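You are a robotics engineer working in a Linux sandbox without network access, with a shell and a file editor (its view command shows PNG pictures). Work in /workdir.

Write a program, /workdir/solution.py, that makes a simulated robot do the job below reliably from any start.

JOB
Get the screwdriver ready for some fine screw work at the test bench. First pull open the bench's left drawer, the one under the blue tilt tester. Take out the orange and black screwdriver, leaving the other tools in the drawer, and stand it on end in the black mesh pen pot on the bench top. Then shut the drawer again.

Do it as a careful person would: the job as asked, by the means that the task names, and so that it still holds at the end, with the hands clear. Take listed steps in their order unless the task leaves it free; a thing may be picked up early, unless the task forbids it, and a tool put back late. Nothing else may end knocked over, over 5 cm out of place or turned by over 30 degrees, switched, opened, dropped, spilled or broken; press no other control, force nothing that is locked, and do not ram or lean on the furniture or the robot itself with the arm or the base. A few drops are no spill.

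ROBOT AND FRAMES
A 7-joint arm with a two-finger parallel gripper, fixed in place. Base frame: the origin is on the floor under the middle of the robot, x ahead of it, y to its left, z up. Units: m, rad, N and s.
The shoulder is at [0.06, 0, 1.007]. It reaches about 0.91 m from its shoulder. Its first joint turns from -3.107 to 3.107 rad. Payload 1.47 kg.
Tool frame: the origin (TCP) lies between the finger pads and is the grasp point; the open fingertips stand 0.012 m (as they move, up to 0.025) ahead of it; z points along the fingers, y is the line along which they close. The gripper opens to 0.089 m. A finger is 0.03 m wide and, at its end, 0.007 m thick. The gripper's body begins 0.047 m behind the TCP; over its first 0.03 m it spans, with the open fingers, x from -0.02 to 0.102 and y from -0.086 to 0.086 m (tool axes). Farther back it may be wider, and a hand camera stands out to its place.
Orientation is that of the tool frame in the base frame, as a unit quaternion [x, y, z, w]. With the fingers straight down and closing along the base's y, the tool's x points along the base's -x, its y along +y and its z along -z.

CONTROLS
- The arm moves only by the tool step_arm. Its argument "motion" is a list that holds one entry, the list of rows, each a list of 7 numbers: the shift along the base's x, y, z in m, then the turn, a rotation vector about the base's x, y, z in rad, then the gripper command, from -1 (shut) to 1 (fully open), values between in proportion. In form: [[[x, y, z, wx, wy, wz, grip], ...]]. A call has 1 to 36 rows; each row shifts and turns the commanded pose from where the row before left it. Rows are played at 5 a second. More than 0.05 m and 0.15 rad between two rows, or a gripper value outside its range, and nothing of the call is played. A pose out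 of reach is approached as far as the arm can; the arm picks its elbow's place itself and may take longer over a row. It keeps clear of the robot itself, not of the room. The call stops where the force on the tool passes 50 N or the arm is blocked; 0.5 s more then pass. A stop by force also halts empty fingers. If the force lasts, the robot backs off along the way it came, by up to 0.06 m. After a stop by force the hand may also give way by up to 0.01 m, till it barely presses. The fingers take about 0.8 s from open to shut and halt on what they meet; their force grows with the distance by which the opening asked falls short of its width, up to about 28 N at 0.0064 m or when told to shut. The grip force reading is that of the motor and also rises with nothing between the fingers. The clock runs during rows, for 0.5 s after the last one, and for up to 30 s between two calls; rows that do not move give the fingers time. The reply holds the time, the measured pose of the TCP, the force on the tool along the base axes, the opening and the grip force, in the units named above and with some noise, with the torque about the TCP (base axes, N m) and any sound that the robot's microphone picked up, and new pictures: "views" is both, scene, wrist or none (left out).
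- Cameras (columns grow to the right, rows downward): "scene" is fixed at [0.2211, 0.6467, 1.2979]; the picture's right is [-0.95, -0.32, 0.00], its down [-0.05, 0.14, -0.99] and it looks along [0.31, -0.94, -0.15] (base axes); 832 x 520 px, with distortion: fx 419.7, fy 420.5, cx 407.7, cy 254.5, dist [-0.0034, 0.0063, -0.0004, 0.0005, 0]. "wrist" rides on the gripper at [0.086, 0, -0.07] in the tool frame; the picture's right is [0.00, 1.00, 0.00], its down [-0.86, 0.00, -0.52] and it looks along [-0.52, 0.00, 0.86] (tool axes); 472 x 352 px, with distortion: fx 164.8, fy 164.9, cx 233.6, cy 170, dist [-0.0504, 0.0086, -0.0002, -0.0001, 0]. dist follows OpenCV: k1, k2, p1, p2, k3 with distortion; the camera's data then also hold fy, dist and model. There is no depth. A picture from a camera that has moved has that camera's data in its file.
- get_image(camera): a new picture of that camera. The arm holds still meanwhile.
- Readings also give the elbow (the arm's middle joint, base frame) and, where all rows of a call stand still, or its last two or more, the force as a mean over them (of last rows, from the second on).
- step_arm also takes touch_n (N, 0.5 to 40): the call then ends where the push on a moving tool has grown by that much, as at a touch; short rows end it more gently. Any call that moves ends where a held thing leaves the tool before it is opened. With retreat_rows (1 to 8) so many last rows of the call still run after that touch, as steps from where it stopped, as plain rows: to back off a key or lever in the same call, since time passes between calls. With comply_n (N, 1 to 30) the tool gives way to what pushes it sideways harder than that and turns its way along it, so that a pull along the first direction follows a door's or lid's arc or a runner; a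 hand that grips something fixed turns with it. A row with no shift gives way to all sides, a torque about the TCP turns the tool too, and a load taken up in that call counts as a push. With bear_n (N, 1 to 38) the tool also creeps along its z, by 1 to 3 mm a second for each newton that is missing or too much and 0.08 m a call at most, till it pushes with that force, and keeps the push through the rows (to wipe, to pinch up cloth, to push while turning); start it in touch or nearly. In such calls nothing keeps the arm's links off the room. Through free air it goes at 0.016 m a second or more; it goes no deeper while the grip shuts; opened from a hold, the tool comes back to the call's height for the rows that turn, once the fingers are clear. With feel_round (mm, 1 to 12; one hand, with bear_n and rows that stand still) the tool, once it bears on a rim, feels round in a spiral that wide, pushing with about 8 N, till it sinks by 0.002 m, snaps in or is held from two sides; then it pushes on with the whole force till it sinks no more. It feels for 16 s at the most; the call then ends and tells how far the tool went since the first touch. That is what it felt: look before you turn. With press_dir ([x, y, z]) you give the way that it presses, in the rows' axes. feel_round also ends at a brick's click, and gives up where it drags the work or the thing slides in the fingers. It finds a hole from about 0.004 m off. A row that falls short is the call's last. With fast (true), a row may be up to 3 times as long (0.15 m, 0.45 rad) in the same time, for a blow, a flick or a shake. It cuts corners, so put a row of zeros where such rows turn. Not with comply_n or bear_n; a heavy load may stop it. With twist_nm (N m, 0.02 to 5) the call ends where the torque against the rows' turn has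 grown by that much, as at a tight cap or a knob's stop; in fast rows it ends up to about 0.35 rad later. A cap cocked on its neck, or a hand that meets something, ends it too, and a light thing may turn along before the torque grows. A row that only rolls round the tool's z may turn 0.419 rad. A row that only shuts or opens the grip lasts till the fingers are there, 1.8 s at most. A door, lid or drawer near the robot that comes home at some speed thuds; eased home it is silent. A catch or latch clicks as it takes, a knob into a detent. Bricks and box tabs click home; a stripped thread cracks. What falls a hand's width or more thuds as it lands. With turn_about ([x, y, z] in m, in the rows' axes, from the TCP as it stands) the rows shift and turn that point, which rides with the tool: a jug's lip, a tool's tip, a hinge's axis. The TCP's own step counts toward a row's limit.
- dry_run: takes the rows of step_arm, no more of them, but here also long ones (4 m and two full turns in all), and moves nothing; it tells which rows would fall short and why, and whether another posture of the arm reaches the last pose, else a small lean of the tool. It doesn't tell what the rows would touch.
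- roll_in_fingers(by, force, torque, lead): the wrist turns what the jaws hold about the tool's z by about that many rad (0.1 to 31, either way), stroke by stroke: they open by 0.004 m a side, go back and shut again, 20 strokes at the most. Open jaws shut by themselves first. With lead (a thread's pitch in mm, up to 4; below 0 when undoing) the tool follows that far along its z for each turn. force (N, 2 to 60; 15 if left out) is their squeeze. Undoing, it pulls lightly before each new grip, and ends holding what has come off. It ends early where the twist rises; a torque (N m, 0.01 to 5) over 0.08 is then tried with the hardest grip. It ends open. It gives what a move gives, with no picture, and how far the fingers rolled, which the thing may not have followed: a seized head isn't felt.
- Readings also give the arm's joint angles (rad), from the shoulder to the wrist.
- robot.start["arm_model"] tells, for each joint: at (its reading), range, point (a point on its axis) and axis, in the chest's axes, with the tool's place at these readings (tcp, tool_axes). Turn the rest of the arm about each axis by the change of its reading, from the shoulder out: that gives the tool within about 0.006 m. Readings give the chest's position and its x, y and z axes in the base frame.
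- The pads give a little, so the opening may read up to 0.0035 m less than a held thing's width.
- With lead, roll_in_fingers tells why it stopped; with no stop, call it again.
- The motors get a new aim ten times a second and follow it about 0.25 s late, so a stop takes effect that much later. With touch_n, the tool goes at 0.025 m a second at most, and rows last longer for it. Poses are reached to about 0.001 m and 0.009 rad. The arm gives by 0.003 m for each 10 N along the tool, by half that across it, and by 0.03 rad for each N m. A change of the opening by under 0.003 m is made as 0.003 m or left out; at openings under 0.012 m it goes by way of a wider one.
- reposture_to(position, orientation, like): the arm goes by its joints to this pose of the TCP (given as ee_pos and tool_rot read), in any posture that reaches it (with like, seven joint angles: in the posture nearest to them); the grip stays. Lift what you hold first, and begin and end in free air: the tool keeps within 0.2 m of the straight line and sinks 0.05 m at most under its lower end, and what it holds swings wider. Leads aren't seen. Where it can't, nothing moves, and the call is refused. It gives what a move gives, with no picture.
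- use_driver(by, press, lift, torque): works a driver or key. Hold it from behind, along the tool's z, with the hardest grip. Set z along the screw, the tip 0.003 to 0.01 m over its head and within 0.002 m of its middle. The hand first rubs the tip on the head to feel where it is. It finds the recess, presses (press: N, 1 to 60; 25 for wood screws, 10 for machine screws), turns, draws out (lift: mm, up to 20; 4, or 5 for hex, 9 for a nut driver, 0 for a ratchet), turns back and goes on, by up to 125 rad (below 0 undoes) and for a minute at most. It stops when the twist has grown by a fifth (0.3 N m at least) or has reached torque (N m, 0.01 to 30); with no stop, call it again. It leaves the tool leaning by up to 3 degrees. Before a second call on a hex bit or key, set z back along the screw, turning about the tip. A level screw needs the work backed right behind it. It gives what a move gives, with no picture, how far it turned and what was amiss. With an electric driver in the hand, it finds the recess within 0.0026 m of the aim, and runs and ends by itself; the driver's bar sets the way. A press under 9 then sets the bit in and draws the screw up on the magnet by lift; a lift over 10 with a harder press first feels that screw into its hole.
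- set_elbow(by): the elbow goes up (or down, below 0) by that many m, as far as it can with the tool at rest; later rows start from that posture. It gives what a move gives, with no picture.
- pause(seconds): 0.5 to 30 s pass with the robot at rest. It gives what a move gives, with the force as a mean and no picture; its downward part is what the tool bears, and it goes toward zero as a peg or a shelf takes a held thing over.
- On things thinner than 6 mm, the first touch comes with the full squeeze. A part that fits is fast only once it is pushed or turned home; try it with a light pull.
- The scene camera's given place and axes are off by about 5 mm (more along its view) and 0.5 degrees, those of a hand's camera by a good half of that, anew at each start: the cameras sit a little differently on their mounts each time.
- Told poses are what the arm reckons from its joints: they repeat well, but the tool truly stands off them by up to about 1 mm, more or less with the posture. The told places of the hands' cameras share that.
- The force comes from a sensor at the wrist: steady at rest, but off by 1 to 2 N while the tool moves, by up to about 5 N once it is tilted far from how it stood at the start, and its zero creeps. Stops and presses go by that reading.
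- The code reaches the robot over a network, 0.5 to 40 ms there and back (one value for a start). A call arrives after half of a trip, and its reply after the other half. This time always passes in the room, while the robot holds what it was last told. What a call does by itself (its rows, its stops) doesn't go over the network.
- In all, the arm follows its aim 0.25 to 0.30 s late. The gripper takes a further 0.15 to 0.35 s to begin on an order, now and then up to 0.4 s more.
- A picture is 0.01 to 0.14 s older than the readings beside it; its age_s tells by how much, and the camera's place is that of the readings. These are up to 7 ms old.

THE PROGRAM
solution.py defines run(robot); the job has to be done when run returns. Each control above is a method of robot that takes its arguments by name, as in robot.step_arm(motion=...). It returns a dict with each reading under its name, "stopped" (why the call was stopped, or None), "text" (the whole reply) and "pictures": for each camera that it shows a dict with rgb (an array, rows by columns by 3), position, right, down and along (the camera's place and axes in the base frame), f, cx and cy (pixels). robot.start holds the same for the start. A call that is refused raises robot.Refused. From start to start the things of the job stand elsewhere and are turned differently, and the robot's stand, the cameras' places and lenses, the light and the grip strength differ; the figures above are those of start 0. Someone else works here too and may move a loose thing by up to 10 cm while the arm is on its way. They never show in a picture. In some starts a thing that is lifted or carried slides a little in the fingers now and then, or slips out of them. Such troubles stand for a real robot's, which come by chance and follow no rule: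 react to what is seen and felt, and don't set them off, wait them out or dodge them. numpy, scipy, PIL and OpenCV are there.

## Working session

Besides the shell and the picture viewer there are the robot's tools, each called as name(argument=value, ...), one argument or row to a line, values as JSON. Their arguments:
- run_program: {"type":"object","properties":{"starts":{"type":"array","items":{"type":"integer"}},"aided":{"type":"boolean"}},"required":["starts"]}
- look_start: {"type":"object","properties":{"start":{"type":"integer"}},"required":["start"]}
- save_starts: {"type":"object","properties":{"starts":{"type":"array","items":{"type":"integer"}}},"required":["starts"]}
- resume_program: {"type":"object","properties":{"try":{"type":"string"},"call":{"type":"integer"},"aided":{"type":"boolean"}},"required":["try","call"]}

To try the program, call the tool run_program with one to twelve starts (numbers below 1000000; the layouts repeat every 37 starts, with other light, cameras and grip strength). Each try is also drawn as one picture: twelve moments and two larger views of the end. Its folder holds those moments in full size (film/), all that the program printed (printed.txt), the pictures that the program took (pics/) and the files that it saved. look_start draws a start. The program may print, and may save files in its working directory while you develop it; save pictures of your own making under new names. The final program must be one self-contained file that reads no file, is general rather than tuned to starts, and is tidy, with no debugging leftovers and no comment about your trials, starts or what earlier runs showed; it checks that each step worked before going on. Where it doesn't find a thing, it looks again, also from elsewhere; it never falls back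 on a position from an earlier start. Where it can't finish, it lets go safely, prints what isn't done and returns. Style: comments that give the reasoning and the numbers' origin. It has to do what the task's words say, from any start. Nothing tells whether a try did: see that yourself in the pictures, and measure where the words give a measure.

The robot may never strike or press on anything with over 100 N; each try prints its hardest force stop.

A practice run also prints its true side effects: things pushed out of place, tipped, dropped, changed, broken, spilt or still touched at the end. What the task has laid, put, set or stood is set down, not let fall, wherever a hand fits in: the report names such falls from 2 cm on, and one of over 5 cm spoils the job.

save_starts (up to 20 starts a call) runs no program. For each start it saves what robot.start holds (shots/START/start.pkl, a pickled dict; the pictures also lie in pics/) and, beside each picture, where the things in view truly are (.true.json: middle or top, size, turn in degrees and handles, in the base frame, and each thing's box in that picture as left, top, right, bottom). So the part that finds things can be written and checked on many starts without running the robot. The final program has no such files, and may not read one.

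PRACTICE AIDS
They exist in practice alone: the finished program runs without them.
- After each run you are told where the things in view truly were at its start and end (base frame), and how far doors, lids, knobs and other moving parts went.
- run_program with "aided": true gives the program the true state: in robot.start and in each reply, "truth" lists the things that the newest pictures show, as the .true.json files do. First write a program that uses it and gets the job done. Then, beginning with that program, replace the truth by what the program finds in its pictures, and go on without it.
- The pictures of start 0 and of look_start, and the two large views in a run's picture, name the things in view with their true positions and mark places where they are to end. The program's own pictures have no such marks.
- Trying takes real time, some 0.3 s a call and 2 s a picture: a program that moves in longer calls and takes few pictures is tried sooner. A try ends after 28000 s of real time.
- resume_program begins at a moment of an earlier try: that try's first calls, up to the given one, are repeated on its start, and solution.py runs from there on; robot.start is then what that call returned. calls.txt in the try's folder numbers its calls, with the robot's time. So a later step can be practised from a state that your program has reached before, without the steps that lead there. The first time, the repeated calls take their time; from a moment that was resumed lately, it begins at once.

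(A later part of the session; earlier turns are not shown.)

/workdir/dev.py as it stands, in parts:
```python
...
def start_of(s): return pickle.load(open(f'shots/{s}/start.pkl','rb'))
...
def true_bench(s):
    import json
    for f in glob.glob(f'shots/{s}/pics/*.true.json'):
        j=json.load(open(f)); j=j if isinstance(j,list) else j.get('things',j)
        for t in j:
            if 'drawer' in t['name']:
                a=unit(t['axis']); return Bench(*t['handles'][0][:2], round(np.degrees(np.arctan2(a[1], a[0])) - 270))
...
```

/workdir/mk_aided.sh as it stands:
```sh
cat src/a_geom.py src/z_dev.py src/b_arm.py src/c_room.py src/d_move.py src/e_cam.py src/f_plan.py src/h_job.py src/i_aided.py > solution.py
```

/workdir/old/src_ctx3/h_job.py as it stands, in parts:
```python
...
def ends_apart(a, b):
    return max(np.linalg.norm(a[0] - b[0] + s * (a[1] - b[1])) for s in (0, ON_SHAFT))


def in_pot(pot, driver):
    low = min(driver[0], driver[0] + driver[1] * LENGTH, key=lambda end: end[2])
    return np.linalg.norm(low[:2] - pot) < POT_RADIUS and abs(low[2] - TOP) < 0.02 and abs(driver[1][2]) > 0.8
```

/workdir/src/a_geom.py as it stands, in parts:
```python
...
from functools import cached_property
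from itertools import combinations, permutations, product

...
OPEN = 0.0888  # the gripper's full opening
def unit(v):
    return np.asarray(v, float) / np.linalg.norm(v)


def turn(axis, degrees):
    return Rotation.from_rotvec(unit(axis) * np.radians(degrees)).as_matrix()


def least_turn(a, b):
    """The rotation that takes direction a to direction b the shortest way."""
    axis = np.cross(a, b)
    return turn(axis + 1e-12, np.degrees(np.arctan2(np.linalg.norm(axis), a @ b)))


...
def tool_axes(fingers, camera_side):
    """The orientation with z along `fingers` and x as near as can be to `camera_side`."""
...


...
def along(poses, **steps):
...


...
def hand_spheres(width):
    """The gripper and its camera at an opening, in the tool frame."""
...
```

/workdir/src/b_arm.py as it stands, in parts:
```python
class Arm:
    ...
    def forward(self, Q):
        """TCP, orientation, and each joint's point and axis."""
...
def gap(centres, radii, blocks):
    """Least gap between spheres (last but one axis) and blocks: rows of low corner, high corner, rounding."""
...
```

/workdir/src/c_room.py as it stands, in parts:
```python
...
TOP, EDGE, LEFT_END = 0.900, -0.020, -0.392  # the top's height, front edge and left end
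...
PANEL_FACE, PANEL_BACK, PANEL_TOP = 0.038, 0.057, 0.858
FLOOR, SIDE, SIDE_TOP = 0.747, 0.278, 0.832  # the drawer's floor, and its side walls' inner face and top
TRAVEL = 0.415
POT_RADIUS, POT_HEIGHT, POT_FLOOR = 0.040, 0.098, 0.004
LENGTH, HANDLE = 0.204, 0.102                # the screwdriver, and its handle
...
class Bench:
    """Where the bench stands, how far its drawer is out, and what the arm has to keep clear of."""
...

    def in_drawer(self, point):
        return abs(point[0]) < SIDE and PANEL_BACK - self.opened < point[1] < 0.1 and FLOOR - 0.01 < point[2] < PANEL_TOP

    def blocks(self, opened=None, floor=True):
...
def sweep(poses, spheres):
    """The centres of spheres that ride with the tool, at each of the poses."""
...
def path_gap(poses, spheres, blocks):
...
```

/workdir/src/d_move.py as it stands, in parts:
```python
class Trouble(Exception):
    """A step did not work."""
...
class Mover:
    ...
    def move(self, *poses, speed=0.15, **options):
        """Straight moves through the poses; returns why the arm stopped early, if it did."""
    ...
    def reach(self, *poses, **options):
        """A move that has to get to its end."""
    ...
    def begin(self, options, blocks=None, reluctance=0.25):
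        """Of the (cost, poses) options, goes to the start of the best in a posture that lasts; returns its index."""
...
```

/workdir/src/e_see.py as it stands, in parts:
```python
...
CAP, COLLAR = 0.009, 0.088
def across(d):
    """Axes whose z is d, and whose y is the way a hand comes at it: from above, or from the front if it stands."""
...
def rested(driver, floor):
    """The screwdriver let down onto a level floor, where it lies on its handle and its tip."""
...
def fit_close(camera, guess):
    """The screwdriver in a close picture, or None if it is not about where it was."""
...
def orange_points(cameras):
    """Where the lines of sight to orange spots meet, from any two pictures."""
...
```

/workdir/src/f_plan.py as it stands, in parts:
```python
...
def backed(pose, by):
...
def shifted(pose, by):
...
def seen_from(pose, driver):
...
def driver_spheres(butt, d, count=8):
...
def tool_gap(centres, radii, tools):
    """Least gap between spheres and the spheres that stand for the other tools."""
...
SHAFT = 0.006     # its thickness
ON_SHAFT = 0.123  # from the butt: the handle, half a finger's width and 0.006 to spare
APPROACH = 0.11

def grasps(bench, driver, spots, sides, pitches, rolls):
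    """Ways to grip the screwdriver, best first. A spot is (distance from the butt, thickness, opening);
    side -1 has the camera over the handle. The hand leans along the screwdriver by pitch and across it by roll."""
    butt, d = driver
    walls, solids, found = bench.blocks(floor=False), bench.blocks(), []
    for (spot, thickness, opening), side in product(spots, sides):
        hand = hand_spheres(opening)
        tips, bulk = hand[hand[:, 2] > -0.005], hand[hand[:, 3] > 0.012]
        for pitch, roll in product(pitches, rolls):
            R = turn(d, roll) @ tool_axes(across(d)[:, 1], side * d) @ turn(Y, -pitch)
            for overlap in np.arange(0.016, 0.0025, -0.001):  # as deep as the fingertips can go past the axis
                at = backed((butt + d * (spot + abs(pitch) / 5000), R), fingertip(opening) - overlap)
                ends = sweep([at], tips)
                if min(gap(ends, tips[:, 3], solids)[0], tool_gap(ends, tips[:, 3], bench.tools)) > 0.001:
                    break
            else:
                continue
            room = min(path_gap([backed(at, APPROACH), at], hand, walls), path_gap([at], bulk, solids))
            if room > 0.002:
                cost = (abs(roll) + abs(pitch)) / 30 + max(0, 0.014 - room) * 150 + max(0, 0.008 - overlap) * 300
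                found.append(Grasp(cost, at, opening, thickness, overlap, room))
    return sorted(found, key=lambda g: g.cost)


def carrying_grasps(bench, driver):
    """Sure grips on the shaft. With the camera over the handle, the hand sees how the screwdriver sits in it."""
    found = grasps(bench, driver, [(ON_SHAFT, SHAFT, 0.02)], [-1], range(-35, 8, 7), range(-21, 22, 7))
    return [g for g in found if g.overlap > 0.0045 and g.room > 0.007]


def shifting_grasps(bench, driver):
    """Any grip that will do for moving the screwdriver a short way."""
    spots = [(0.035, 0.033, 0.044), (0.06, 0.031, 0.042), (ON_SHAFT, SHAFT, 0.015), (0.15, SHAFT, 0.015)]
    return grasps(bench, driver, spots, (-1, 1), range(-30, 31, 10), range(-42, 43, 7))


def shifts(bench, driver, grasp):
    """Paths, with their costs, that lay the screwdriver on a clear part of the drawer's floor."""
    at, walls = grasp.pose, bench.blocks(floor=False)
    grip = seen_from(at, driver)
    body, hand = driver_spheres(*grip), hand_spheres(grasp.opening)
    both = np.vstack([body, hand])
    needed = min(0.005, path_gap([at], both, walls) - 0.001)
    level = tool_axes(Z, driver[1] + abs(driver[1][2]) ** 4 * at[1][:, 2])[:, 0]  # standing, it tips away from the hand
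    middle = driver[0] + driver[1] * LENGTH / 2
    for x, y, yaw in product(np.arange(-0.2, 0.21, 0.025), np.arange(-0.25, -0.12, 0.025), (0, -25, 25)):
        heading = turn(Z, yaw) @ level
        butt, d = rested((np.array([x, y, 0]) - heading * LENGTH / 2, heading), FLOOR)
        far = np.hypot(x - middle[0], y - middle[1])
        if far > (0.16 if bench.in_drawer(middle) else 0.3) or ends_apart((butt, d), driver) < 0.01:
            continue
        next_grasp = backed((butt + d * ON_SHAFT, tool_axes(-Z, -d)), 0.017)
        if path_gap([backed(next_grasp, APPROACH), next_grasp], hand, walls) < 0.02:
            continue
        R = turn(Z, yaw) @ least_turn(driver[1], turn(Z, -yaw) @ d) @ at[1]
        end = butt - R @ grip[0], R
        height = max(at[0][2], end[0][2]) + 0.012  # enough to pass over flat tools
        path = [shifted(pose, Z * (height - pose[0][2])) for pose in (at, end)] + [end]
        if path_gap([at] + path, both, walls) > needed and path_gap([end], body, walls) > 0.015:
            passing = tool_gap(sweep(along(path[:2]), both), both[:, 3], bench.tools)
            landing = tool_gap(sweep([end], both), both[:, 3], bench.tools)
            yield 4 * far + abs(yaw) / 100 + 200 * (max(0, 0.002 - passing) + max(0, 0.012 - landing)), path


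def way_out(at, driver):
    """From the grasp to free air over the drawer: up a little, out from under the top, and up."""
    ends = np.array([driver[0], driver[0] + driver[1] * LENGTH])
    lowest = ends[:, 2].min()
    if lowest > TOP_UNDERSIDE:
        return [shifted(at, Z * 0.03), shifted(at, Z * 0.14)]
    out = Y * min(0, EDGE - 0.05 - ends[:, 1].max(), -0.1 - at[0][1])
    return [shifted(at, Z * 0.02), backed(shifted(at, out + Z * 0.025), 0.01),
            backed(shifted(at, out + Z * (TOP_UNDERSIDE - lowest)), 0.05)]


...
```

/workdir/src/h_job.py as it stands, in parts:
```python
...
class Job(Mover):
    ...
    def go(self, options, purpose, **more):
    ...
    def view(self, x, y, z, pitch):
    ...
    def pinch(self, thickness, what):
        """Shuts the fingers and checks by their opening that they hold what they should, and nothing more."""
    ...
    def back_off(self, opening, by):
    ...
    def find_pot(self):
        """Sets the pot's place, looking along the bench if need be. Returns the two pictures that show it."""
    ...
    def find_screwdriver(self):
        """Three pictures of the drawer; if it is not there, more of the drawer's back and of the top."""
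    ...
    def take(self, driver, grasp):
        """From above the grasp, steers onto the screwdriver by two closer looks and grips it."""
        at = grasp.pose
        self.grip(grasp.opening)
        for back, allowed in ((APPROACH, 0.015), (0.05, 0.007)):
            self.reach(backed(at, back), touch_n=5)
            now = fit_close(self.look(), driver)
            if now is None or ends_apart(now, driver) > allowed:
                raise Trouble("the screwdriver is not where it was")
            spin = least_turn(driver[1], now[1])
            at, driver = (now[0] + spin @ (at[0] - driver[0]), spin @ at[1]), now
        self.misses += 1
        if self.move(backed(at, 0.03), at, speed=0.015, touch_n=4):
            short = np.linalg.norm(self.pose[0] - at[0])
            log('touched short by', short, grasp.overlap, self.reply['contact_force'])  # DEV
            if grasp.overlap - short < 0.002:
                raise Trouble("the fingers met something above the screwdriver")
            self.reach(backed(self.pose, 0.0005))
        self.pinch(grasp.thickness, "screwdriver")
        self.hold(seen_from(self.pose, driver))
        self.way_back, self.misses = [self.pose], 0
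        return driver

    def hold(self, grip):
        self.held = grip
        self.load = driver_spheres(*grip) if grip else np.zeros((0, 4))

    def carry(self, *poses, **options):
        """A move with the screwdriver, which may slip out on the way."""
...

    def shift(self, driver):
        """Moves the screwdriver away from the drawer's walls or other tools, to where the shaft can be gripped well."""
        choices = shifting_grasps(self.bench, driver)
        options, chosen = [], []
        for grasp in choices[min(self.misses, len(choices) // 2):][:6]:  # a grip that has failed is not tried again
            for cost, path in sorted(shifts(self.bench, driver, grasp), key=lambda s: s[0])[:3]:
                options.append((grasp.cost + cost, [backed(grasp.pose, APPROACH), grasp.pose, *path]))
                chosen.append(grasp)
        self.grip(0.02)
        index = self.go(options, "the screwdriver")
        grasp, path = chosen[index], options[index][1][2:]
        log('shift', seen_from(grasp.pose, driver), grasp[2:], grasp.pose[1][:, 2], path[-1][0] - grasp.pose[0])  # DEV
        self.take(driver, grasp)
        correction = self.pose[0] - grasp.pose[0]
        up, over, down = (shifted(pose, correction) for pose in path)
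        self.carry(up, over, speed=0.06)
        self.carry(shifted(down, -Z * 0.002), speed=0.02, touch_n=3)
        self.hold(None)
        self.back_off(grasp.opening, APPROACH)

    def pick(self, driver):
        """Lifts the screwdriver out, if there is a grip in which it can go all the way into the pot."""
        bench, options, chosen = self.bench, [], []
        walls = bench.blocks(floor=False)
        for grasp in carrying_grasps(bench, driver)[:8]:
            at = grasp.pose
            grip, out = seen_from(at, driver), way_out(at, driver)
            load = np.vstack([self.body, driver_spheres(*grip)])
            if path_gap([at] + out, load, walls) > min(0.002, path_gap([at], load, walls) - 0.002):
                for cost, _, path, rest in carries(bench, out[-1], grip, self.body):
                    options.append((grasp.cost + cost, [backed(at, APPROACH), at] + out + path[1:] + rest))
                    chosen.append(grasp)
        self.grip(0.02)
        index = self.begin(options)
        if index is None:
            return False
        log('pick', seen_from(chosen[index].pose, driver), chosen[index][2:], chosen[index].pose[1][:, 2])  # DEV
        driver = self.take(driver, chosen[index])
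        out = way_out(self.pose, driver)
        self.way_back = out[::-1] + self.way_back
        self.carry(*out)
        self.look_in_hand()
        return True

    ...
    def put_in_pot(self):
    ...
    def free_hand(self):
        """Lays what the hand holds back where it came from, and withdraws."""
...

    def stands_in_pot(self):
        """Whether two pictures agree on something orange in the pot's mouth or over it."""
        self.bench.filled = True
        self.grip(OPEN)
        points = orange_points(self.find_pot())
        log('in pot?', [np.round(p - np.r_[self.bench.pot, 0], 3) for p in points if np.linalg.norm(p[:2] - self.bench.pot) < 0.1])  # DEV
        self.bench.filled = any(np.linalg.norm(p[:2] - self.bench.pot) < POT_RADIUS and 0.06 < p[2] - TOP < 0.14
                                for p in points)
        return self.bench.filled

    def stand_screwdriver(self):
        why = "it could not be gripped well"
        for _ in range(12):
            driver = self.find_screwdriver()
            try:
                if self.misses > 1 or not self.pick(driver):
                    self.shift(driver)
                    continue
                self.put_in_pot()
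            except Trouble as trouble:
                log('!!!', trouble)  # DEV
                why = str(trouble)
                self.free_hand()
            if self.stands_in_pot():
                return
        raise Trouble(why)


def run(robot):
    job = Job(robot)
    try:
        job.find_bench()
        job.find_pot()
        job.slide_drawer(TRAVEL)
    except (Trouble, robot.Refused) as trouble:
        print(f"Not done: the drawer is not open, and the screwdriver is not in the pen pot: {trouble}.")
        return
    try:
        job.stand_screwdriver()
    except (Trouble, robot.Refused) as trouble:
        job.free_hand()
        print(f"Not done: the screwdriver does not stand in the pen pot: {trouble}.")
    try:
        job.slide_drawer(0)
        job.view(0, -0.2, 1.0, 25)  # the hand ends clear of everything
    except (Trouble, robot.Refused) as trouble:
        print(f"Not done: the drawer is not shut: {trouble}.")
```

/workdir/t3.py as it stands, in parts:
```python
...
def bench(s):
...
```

View /workdir/v/m.png

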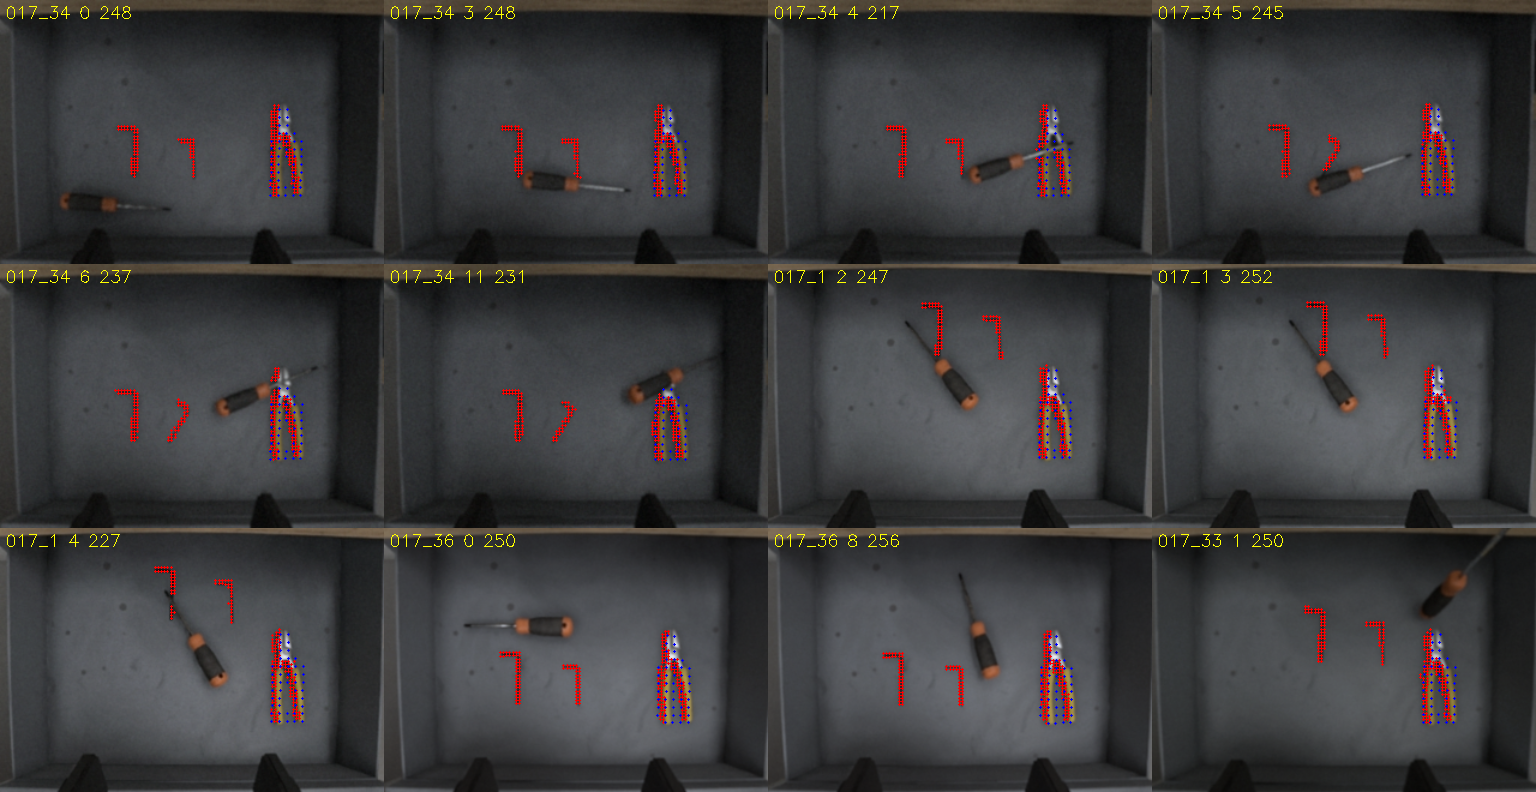

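```bash
cd /workdir; python - <<'EOF'
def sub(f,a,b):
    s=open(f).read(); assert s.count(a)==1,(f,a,s.count(a)); open(f,'w').write(s.replace(a,b))
s=open('src/f_plan.py').read()
a=s.index('def shifts('); b=s.index('def way_out(')
s=s[:a]+'''def landings(bench, driver):
    """Clear places on the drawer's floor from which the shaft can be gripped well, as (cost, pose), best first."""
    walls, hand, found = bench.blocks(floor=False), hand_spheres(0.02), []
    middle = driver[0] + driver[1] * LENGTH / 2
    for yaw in (0, -20, 20, -45, 45, -90, 90):
        heading = turn(Z, yaw) @ unit(driver[1] * [1, 1, 0] + 0.2 * driver[1][2] ** 4 * Y)
        butt, d = rested((-heading * LENGTH / 2, heading), FLOOR)
        grasp = backed((butt + d * ON_SHAFT, tool_axes(-Z, -d)), 0.017)
        above = sweep(along([backed(grasp, APPROACH), grasp]), hand).reshape(-1, 3)
        radii = np.resize(hand[:, 3], len(above))
        body = driver_spheres(butt, d, 12)
        low = np.vstack([body, np.c_[above, radii][above[:, 2] < FLOOR + 0.012]])
        for place in product(np.arange(-0.2, 0.21, 0.02), np.arange(-0.3, -0.11, 0.02), [0]):
            far = np.linalg.norm((place - middle)[:2])
            spare = tool_gap(low[:, :3] + place, low[:, 3], bench.tools)
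            if (spare > 0.008 and ends_apart((butt + place, d), driver) > 0.015
                    and gap(body[:, :3] + place, body[:, 3], walls) > 0.02 and gap(above + place, radii, walls) > 0.02):
                found.append((3 * far + abs(yaw) / 120 + 40 * max(0, 0.03 - spare), (butt + place, d)))
    return sorted(found, key=lambda f: f[0])


def shifts(bench, driver, grasp, places):
    """Paths, with their costs, that lift the screwdriver just over the other tools and lay it on one of the places."""
    at, walls = grasp.pose, bench.blocks(floor=False)
    grip = seen_from(at, driver)
    load = np.vstack([driver_spheres(*grip), hand_spheres(grasp.opening)])
    needed = min(0.005, path_gap([at], load, walls) - 0.001)
    for cost, (butt, d) in places:
        R = least_turn(driver[1], d) @ at[1]
        end = butt - R @ grip[0], R
        if tool_gap(sweep([end], load), load[:, 3], bench.tools) > 0.004:
            height = max(at[0][2], end[0][2]) + 0.025
            up, over = (shifted(pose, Z * (height - pose[0][2])) for pose in (at, end))
            for path in ([up, over, end], [backed(at, 0.025 / max(0.5, -at[1][2, 2])), over, end]):
                if path_gap([at] + path + [backed(end, APPROACH)], load[-len(hand_spheres(0)):], walls) > needed \\
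                        and path_gap([at] + path, load, walls) > needed:
                    yield cost, path
                    break


'''+s[b:]
open('src/f_plan.py','w').write(s)
sub('src/f_plan.py','''        hand = hand_spheres(opening)
        tips, bulk = hand[hand[:, 2] > -0.005], hand[hand[:, 3] > 0.012]
''','''        hand = hand_spheres(opening)
        closing = np.vstack([hand, hand_spheres(thickness)])
        tips, bulk = closing[closing[:, 2] > 0], hand[hand[:, 3] > 0.012]
        near = bench.tools[np.linalg.norm(bench.tools[:, :3] - butt - d * spot, axis=1) < 0.07]
''')
sub('src/f_plan.py','''                if min(gap(ends, tips[:, 3], solids)[0], tool_gap(ends, tips[:, 3], bench.tools)) > 0.001:''','''                if gap(ends, tips[:, 3], solids)[0] > 0.001 and tool_gap(ends, tips[:, 3], near) > 0.003:''')
sub('src/h_job.py','''        choices = shifting_grasps(self.bench, driver)
''','''        choices, places = shifting_grasps(self.bench, driver), landings(self.bench, driver)
''')
sub('src/h_job.py','''sorted(shifts(self.bench, driver, grasp), key=lambda s: s[0])[:3]:''','''islice(shifts(self.bench, driver, grasp, places[:150]), 0, 16, 5):''')
sub('src/a_geom.py','combinations, permutations','combinations, islice, permutations')
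sub('src/h_job.py','''        self.hold(seen_from(self.pose, driver))
''','''        butt, d = seen_from(self.pose, driver)
        self.hold((butt * [1, 0, 1], unit(d * [1, 0, 1])))  # the pads centre it
''')
EOF
cat > plan_test.py <<'EOF'
import pickle,sys,time,os
os.environ['OMP_NUM_THREADS']='1';os.environ['OPENBLAS_NUM_THREADS']='1'
exec(''.join(open(f'src/{n}.py').read()+'\n\n' for n in 'a_geom z_dev b_arm c_room e_cam e_see d_move f_plan h_job'.split()))
import dev as D
def log(*a): pass
class Done(Exception): pass
class Fake:
    Refused=KeyError
    def __init__(s,n): s.start=D.start_of(n); s.start.setdefault('stopped',None)
class T(Job):
    def swing(s,way):
        s.q=way[-1]; p,R,_,_=s.arm.forward(s.q[None]); s.measured=s.commanded=(p[0],R[0])
    def grip(s,w): s.asked_width=w
    def take(s,d,g): raise Done(g)
    def look(s): pass
    def rake_run(s,*a): raise Done(None)
def tools(rng):
    y=rng.uniform(-.22,-.09); x=rng.uniform(-.11,-.02)
    P=[(x,v,FLOOR,.006) for v in np.arange(y-.085,y,.006)]+[(v,y,FLOOR,.006) for v in np.arange(x-.03,x,.006)]+[(x+.11,v,FLOOR,.006) for v in np.arange(y-.09,y-.02,.006)]
    return np.array(P+[(u,v,FLOOR,.015) for u in(.165,.18,.195) for v in np.arange(-.26,-.11,.015)])
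def make(n,rng):
    j=T(Fake(n)); j.bench=b=Bench(*D.true_bench(n).place); b.opened=TRAVEL; b.pot=np.array([.155,.019]); b.tools=tools(rng); j.view(0.12,-0.27,0.99,58); return j
def pose(rng,kind):
    while True:
        if kind=='up': return np.array([rng.uniform(-.05,.25),rng.uniform(-.2,-.04),FLOOR]),unit(Z+rng.normal(size=3)*.01)
        a=rng.uniform(0,360); p=np.array([rng.uniform(-.28,.28),rng.uniform(-.36,0.02),0])
        if kind=='wall':
            k=rng.integers(3); a=[90,90,0][k]+rng.choice([0,180])+rng.normal()*6
            if k<2: p[0]=[-1,1][k]*rng.uniform(.25,.262)
            else: p[1]=-rng.uniform(.33,.342)
        h=turn(Z,a)@X; d=rested((p-h*HANDLE/2,h),FLOOR); S=driver_spheres(*d)
        if (np.abs(S[:,0])+S[:,3]).max()<SIDE and (S[:,1]-S[:,3]).min()>PANEL_BACK-TRAVEL and S[:,1].max()<.08: return d
def one(a):
    seed,kind=a; rng=np.random.default_rng(seed); n=int(rng.integers(37)); j=make(n,rng); d=pose(rng,kind); t0=time.time(); res='FAIL'
    try:
        if not j.pick(d):
            try: j.shift(d)
            except Done: res='shift'
    except Done: res='pick'
    except Trouble: pass
    return seed,n,d,res,time.time()-t0,(len(shifting_grasps(j.bench,d)),len(landings(j.bench,d))) if res=='FAIL' else None
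if __name__=='__main__':
    from multiprocessing import Pool
    from collections import Counter
    for kind in sys.argv[2:]:
        O=Pool(os.cpu_count()).map(one,[(s,kind) for s in range(int(sys.argv[1]))],1)
        print(kind,Counter(o[3] for o in O),'t',np.mean([o[4] for o in O]).round(1),np.max([o[4] for o in O]).round(1))
        for o in [o for o in O if o[3]=='FAIL'][:12]: print('  ',o[0],o[1],o[2][0][:2],o[2][1][:2],o[5])
EOF
nproc; time python plan_test.py 40 any wall up
```

```text
2
any Counter({'pick': 24, 'shift': 11, 'FAIL': 5}) t 4.4 14.0
   11 4 [-0.247 -0.016] [0.982 0.179] (0, 174)
   20 33 [-0.    -0.326] [-0.988 -0.141] (0, 175)
   26 31 [ 0.187 -0.102] [-0.231 -0.971] (0, 260)
   27 0 [ 0.264 -0.105] [-0.445  0.894] (0, 238)
   31 20 [-0.229 -0.004] [0.947 0.316] (0, 336)
wall Counter({'FAIL': 32, 'shift': 8}) t 2.8 3.9
   0 31 [0.251 0.038] [ 0.099 -0.994] (0, 237)
   1 17 [ 0.26 -0.25] [-0.061  0.997] (0, 276)
   3 30 [-0.258 -0.145] [-0.024 -0.998] (0, 289)
   4 26 [ 0.111 -0.34 ] [-0.998 -0.016] (0, 262)
   5 24 [ 0.259 -0.122] [-0.051 -0.997] (0, 256)
   6 16 [-0.253 -0.337] [0.998 0.041] (0, 211)
   7 34 [-0.246 -0.008] [-0.134 -0.989] (0, 259)
   8 26 [-0.263 -0.186] [0.032 0.998] (0, 291)
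   9 15 [ 0.172 -0.329] [-0.998 -0.026] (0, 250)
   11 4 [-0.261  0.044] [-0.006 -0.998] (0, 229)
   12 22 [ 0.116 -0.337] [-0.997 -0.049] (0, 279)
   13 33 [ 0.256 -0.   ] [ 0.075 -0.996] (0, 270)
up Counter({'pick': 37, 'shift': 2, 'FAIL': 1}) t 5.2 7.4
   25 18 [ 0.06 -0.2 ] [0.009 0.01 ] (86, 332)
real	5m8.836s
user	9m52.257s
sys	0m9.089s
```

```bash
cd /workdir; cat > t28.py <<'EOF'
import re
src=open('plan_test.py').read().split("if __name__")[0]
exec(src)
g=open('src/f_plan.py').read(); g=g[g.index('def grasps('):g.index('def carrying_grasps')].replace('0.016, 0.0025, -0.001','0.012, -0.0041, -0.0005').replace('room > 0.002','room > 0.001'); exec(g)
for kind,seeds in(('any',[11,20,26,27,31]),('wall',[0,1,3,4,5,6,7,8,9,11,12,13])):
  for seed in seeds:
    rng=np.random.default_rng(seed); n=int(rng.integers(37)); b=Bench(0,0,0); b.opened=TRAVEL; b.pot=np.array([.155,.019]); b.tools=tools(rng); d=pose(rng,kind)
    out=[]
    for sp in [(0.123,.006,.012),(0.15,.006,.012),(0.18,.006,.012),(.035,.033,.04),(.088,.026,.034)]:
        G=grasps(b,d,[sp],(-1,1),range(-40,41,20),range(-50,51,5))
        out.append('%5.1f'%(1000*max(x.overlap for x in G)) if G else '    -')
    print(kind,seed,d[0][:2],d[1][:2],*out)
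EOF
python t28.py
```

```text
any 11 [-0.247 -0.016] [0.982 0.179]  -0.0  -2.0     -     -     -
any 20 [-0.    -0.326] [-0.988 -0.141]   3.0  -1.0     -   0.5  -3.0
any 26 [ 0.187 -0.102] [-0.231 -0.971]     -  -3.0  -1.5     -     -
any 27 [ 0.264 -0.105] [-0.445  0.894]  -4.0     -     -   0.5  -2.0
any 31 [-0.229 -0.004] [0.947 0.316]     -     -     -     -     -
wall 0 [0.251 0.038] [ 0.099 -0.994]   2.0  -1.0  -4.0     -     -
wall 1 [ 0.26 -0.25] [-0.061  0.997]   4.0   3.0  -1.5     -  -1.0
wall 3 [-0.258 -0.145] [-0.024 -0.998]   3.0  -1.5  -3.5     -  -3.5
wall 4 [ 0.111 -0.34 ] [-0.998 -0.016]   3.0   1.5  -0.5     -     -
wall 5 [ 0.259 -0.122] [-0.051 -0.997]   4.0   3.0  -1.5     -  -1.0
wall 6 [-0.253 -0.337] [0.998 0.041]   4.0   3.0   1.5  -1.5  -1.0
wall 7 [-0.246 -0.008] [-0.134 -0.989]   3.0  -1.0     -     -  -3.0
wall 8 [-0.263 -0.186] [0.032 0.998]  -0.0     -     -     -  -3.5
wall 9 [ 0.172 -0.329] [-0.998 -0.026]   4.0   2.0   0.5   0.5  -1.0
wall 11 [-0.261  0.044] [-0.006 -0.998]   3.0   1.5  -0.5     -     -
wall 12 [ 0.116 -0.337] [-0.997 -0.049]   3.0   1.5  -2.0     -     -
wall 13 [ 0.256 -0.   ] [ 0.075 -0.996]   1.5  -1.0  -4.0     -     -
```

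```bash
cd /workdir; python - <<'EOF'
def sub(f,a,b):
    s=open(f).read(); assert s.count(a)==1,(f,a,s.count(a)); open(f,'w').write(s.replace(a,b))
F='src/f_plan.py'
sub(F,'def grasps(bench, driver, spots, sides, pitches, rolls):','def grasps(bench, driver, spots, sides, pitches, rolls, least_overlap):')
sub(F,'np.arange(0.016, 0.0025, -0.001)','np.arange(0.016, least_overlap - 0.0005, -0.001)')
sub(F,'''range(-35, 8, 7), range(-21, 22, 7))
    return [g for g in found if g.overlap > 0.0045 and g.room > 0.007]''','''range(-35, 8, 7), range(-21, 22, 7), 0.005)
    return [g for g in found if g.room > 0.007]''')
sub(F,'''range(-30, 31, 10), range(-42, 43, 7))
''','''range(-30, 31, 10), range(-42, 43, 7), 0.004)


def dragging_grasps(bench, driver):
    """Grips that only just catch the shaft, as is the best to be had along a wall or under the top."""
    spots = [(spot, SHAFT, 0.0125) for spot in (0.12, 0.14, 0.16)]
    return grasps(bench, driver, spots, (-1, 1), range(-40, 41, 10), range(-50, 51, 5), -0.001)
''')
sub(F,'if room > 0.002:','if room > 0.001:')
s=open(F).read()
a=s.index('def shifts('); b=s.index('def way_out(')
s=s[:a]+'''def shifts(bench, driver, grasp, places):
    """Paths, with their costs, that lift the screwdriver just over the other tools and lay it on one of the places."""
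    at, walls = grasp.pose, bench.blocks(floor=False)
    grip, hand = seen_from(at, driver), hand_spheres(grasp.opening)
    load = np.vstack([driver_spheres(*grip), hand])
    needed = min(0.005, path_gap([at], load, walls) - 0.001)
    lifts = [pose for pose in (shifted(at, Z * 0.025), backed(at, 0.03)) if path_gap([at, pose], load, walls) > needed]
    for cost, (butt, d) in places if lifts else []:
        R = least_turn(driver[1], d) @ at[1]
        end = butt - R @ grip[0], R
        path = [lifts[0], shifted(end, Z * max(0.025, lifts[0][0][2] - end[0][2])), end]
        if (tool_gap(sweep([end], load), load[:, 3], bench.tools) > 0.004 and path_gap(path, load, walls) > needed
                and path_gap([end, backed(end, APPROACH)], hand, walls) > needed):
            yield cost, path


'''+s[b:]
open(F,'w').write(s)
F='src/h_job.py'
s=open(F).read()
a=s.index('    def take('); b=s.index('    def hold(')
s=s[:a]+'''    def approach(self, driver, grasp):
        """Steers the open fingers round the screwdriver by two closer looks; returns where it lies."""
        at = grasp.pose
        self.grip(grasp.opening)
        for back, allowed in ((APPROACH, 0.015), (0.05, 0.008)):
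            self.reach(backed(at, back), touch_n=5)
            now = fit_close(self.look(), driver)
            if now is None or ends_apart(now, driver) > allowed:
                raise Trouble("the screwdriver is not where it was")
            spin = least_turn(driver[1], now[1])
            at, driver = (now[0] + spin @ (at[0] - driver[0]), spin @ at[1]), now
        if self.move(backed(at, 0.03), at, speed=0.015, touch_n=4):
            short = np.linalg.norm(self.pose[0] - at[0])
            log('touched short by', short, grasp.overlap, self.reply['contact_force'])  # DEV
            if short > max(0.002, grasp.overlap - 0.003):
                raise Trouble("the fingers met something above the screwdriver")
            self.reach(backed(self.pose, 0.0005))
        return driver

    def take(self, driver, grasp):
        driver = self.approach(driver, grasp)
        self.pinch(grasp.thickness, "screwdriver")
        butt, d = seen_from(self.pose, driver)
        self.hold((butt * [1, 0, 1], unit(d * [1, 0, 1])))  # the pads centre it
        self.way_back, self.misses = [self.pose], 0
        return driver

'''+s[b:]
a=s.index('    def shift('); b=s.index('    def pick(')
s=s[:a]+'''    def drag(self, driver):
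        """Pulls the screwdriver a little way over the floor, towards the drawer's middle."""
        choices = dragging_grasps(self.bench, driver)[:8]
        aside = across(driver[1])[:, 0]
        aside *= 0.025 * np.sign(aside @ (-Y * TRAVEL / 2 - driver[0] - driver[1] * ON_SHAFT))
        self.grip(0.02)
        index = self.go([(g.cost, [backed(g.pose, APPROACH), g.pose, shifted(g.pose, aside)]) for g in choices],
                        "the screwdriver")
        log('drag', seen_from(choices[index].pose, driver), choices[index][2:], choices[index].pose[1][:, 2])  # DEV
        self.approach(driver, choices[index])
        self.grip(0)
        log('   width', self.width)  # DEV
        self.move(shifted(self.pose, aside), touch_n=8)
        self.back_off(0.015, APPROACH)

    def shift(self, driver):
        """Lays the screwdriver away from the drawer's walls and other tools, if there is a grip for that."""
        choices, places = shifting_grasps(self.bench, driver), landings(self.bench, driver)[:150]
        options, chosen = [], []
        for grasp in choices[min(self.misses, len(choices) // 2):][:6]:  # a grip that has failed is not tried again
            for cost, path in islice(shifts(self.bench, driver, grasp, places), 0, 16, 5):
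                options.append((grasp.cost + cost, [backed(grasp.pose, APPROACH), grasp.pose, *path]))
                chosen.append(grasp)
        self.grip(0.02)
        index = self.begin(options)
        if index is None:
            return False
        grasp, path = chosen[index], options[index][1][2:]
        log('shift', seen_from(grasp.pose, driver), grasp[2:], grasp.pose[1][:, 2], path[-1][0] - grasp.pose[0])  # DEV
        self.take(driver, grasp)
        correction = self.pose[0] - grasp.pose[0]
        up, over, down = (shifted(pose, correction) for pose in path)
        self.carry(up, over, speed=0.06)
        self.carry(shifted(down, -Z * 0.002), speed=0.02, touch_n=3)
        self.hold(None)
        self.back_off(grasp.opening, APPROACH)
        return True

'''+s[b:]
a=s.index('    def stands_in_pot('); b=s.index('def run(')
s=s[:a]+'''    def stands_in_pot(self):
        """Whether two pictures agree on the orange collar in the pot's mouth."""
        self.grip(OPEN)
        points = orange_points(self.find_pot())
        log('in pot?', [np.round(p - np.r_[self.bench.pot, 0], 3) for p in points if np.linalg.norm(p[:2] - self.bench.pot) < 0.1])  # DEV
        return any(self.bench.in_pot(p) and p[2] > TOP + 0.06 for p in points)

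    def stand_screwdriver(self):
        """Goes on until the screwdriver is seen to stand in the pot; where one way to grip it fails, tries the next."""
        bench, why = self.bench, "it could not be gripped well"
        for _ in range(25):
            driver = self.find_screwdriver()
            if bench.in_pot(driver[0] + driver[1] * COLLAR) and abs(driver[1][2]) > 0.8:
                return
            bench.filled = False
            try:
                if self.misses % 6 < 2 and self.pick(driver):
                    try:
                        self.put_in_pot()
                    finally:
                        self.free_hand()
                        bench.filled = True
                elif not (self.misses % 6 < 4 and self.shift(driver)):
                    self.drag(driver)
            except Trouble as trouble:
                log('!!!', trouble)  # DEV
                why = str(trouble)
                self.misses += 1
                self.free_hand()
            if bench.filled and self.stands_in_pot():
                return
            if self.misses > 11:
                break
        raise Trouble(why)


'''+s[b:]
open(F,'w').write(s)
sub('src/c_room.py','''    def in_drawer(self, point):
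        return abs(point[0]) < SIDE and PANEL_BACK - self.opened < point[1] < 0.1 and FLOOR - 0.01 < point[2] < PANEL_TOP
''','''    def in_pot(self, point):
        """Whether a point lies in the pot, or as far over it as the collar of a screwdriver in it can."""
        return np.linalg.norm(point[:2] - self.pot) < POT_RADIUS and 0 < point[2] - TOP < 0.14
''')
EOF
grep -n "in_drawer" src/[a-h]_*.py | grep -v g_job
```

```text
(no output)
```

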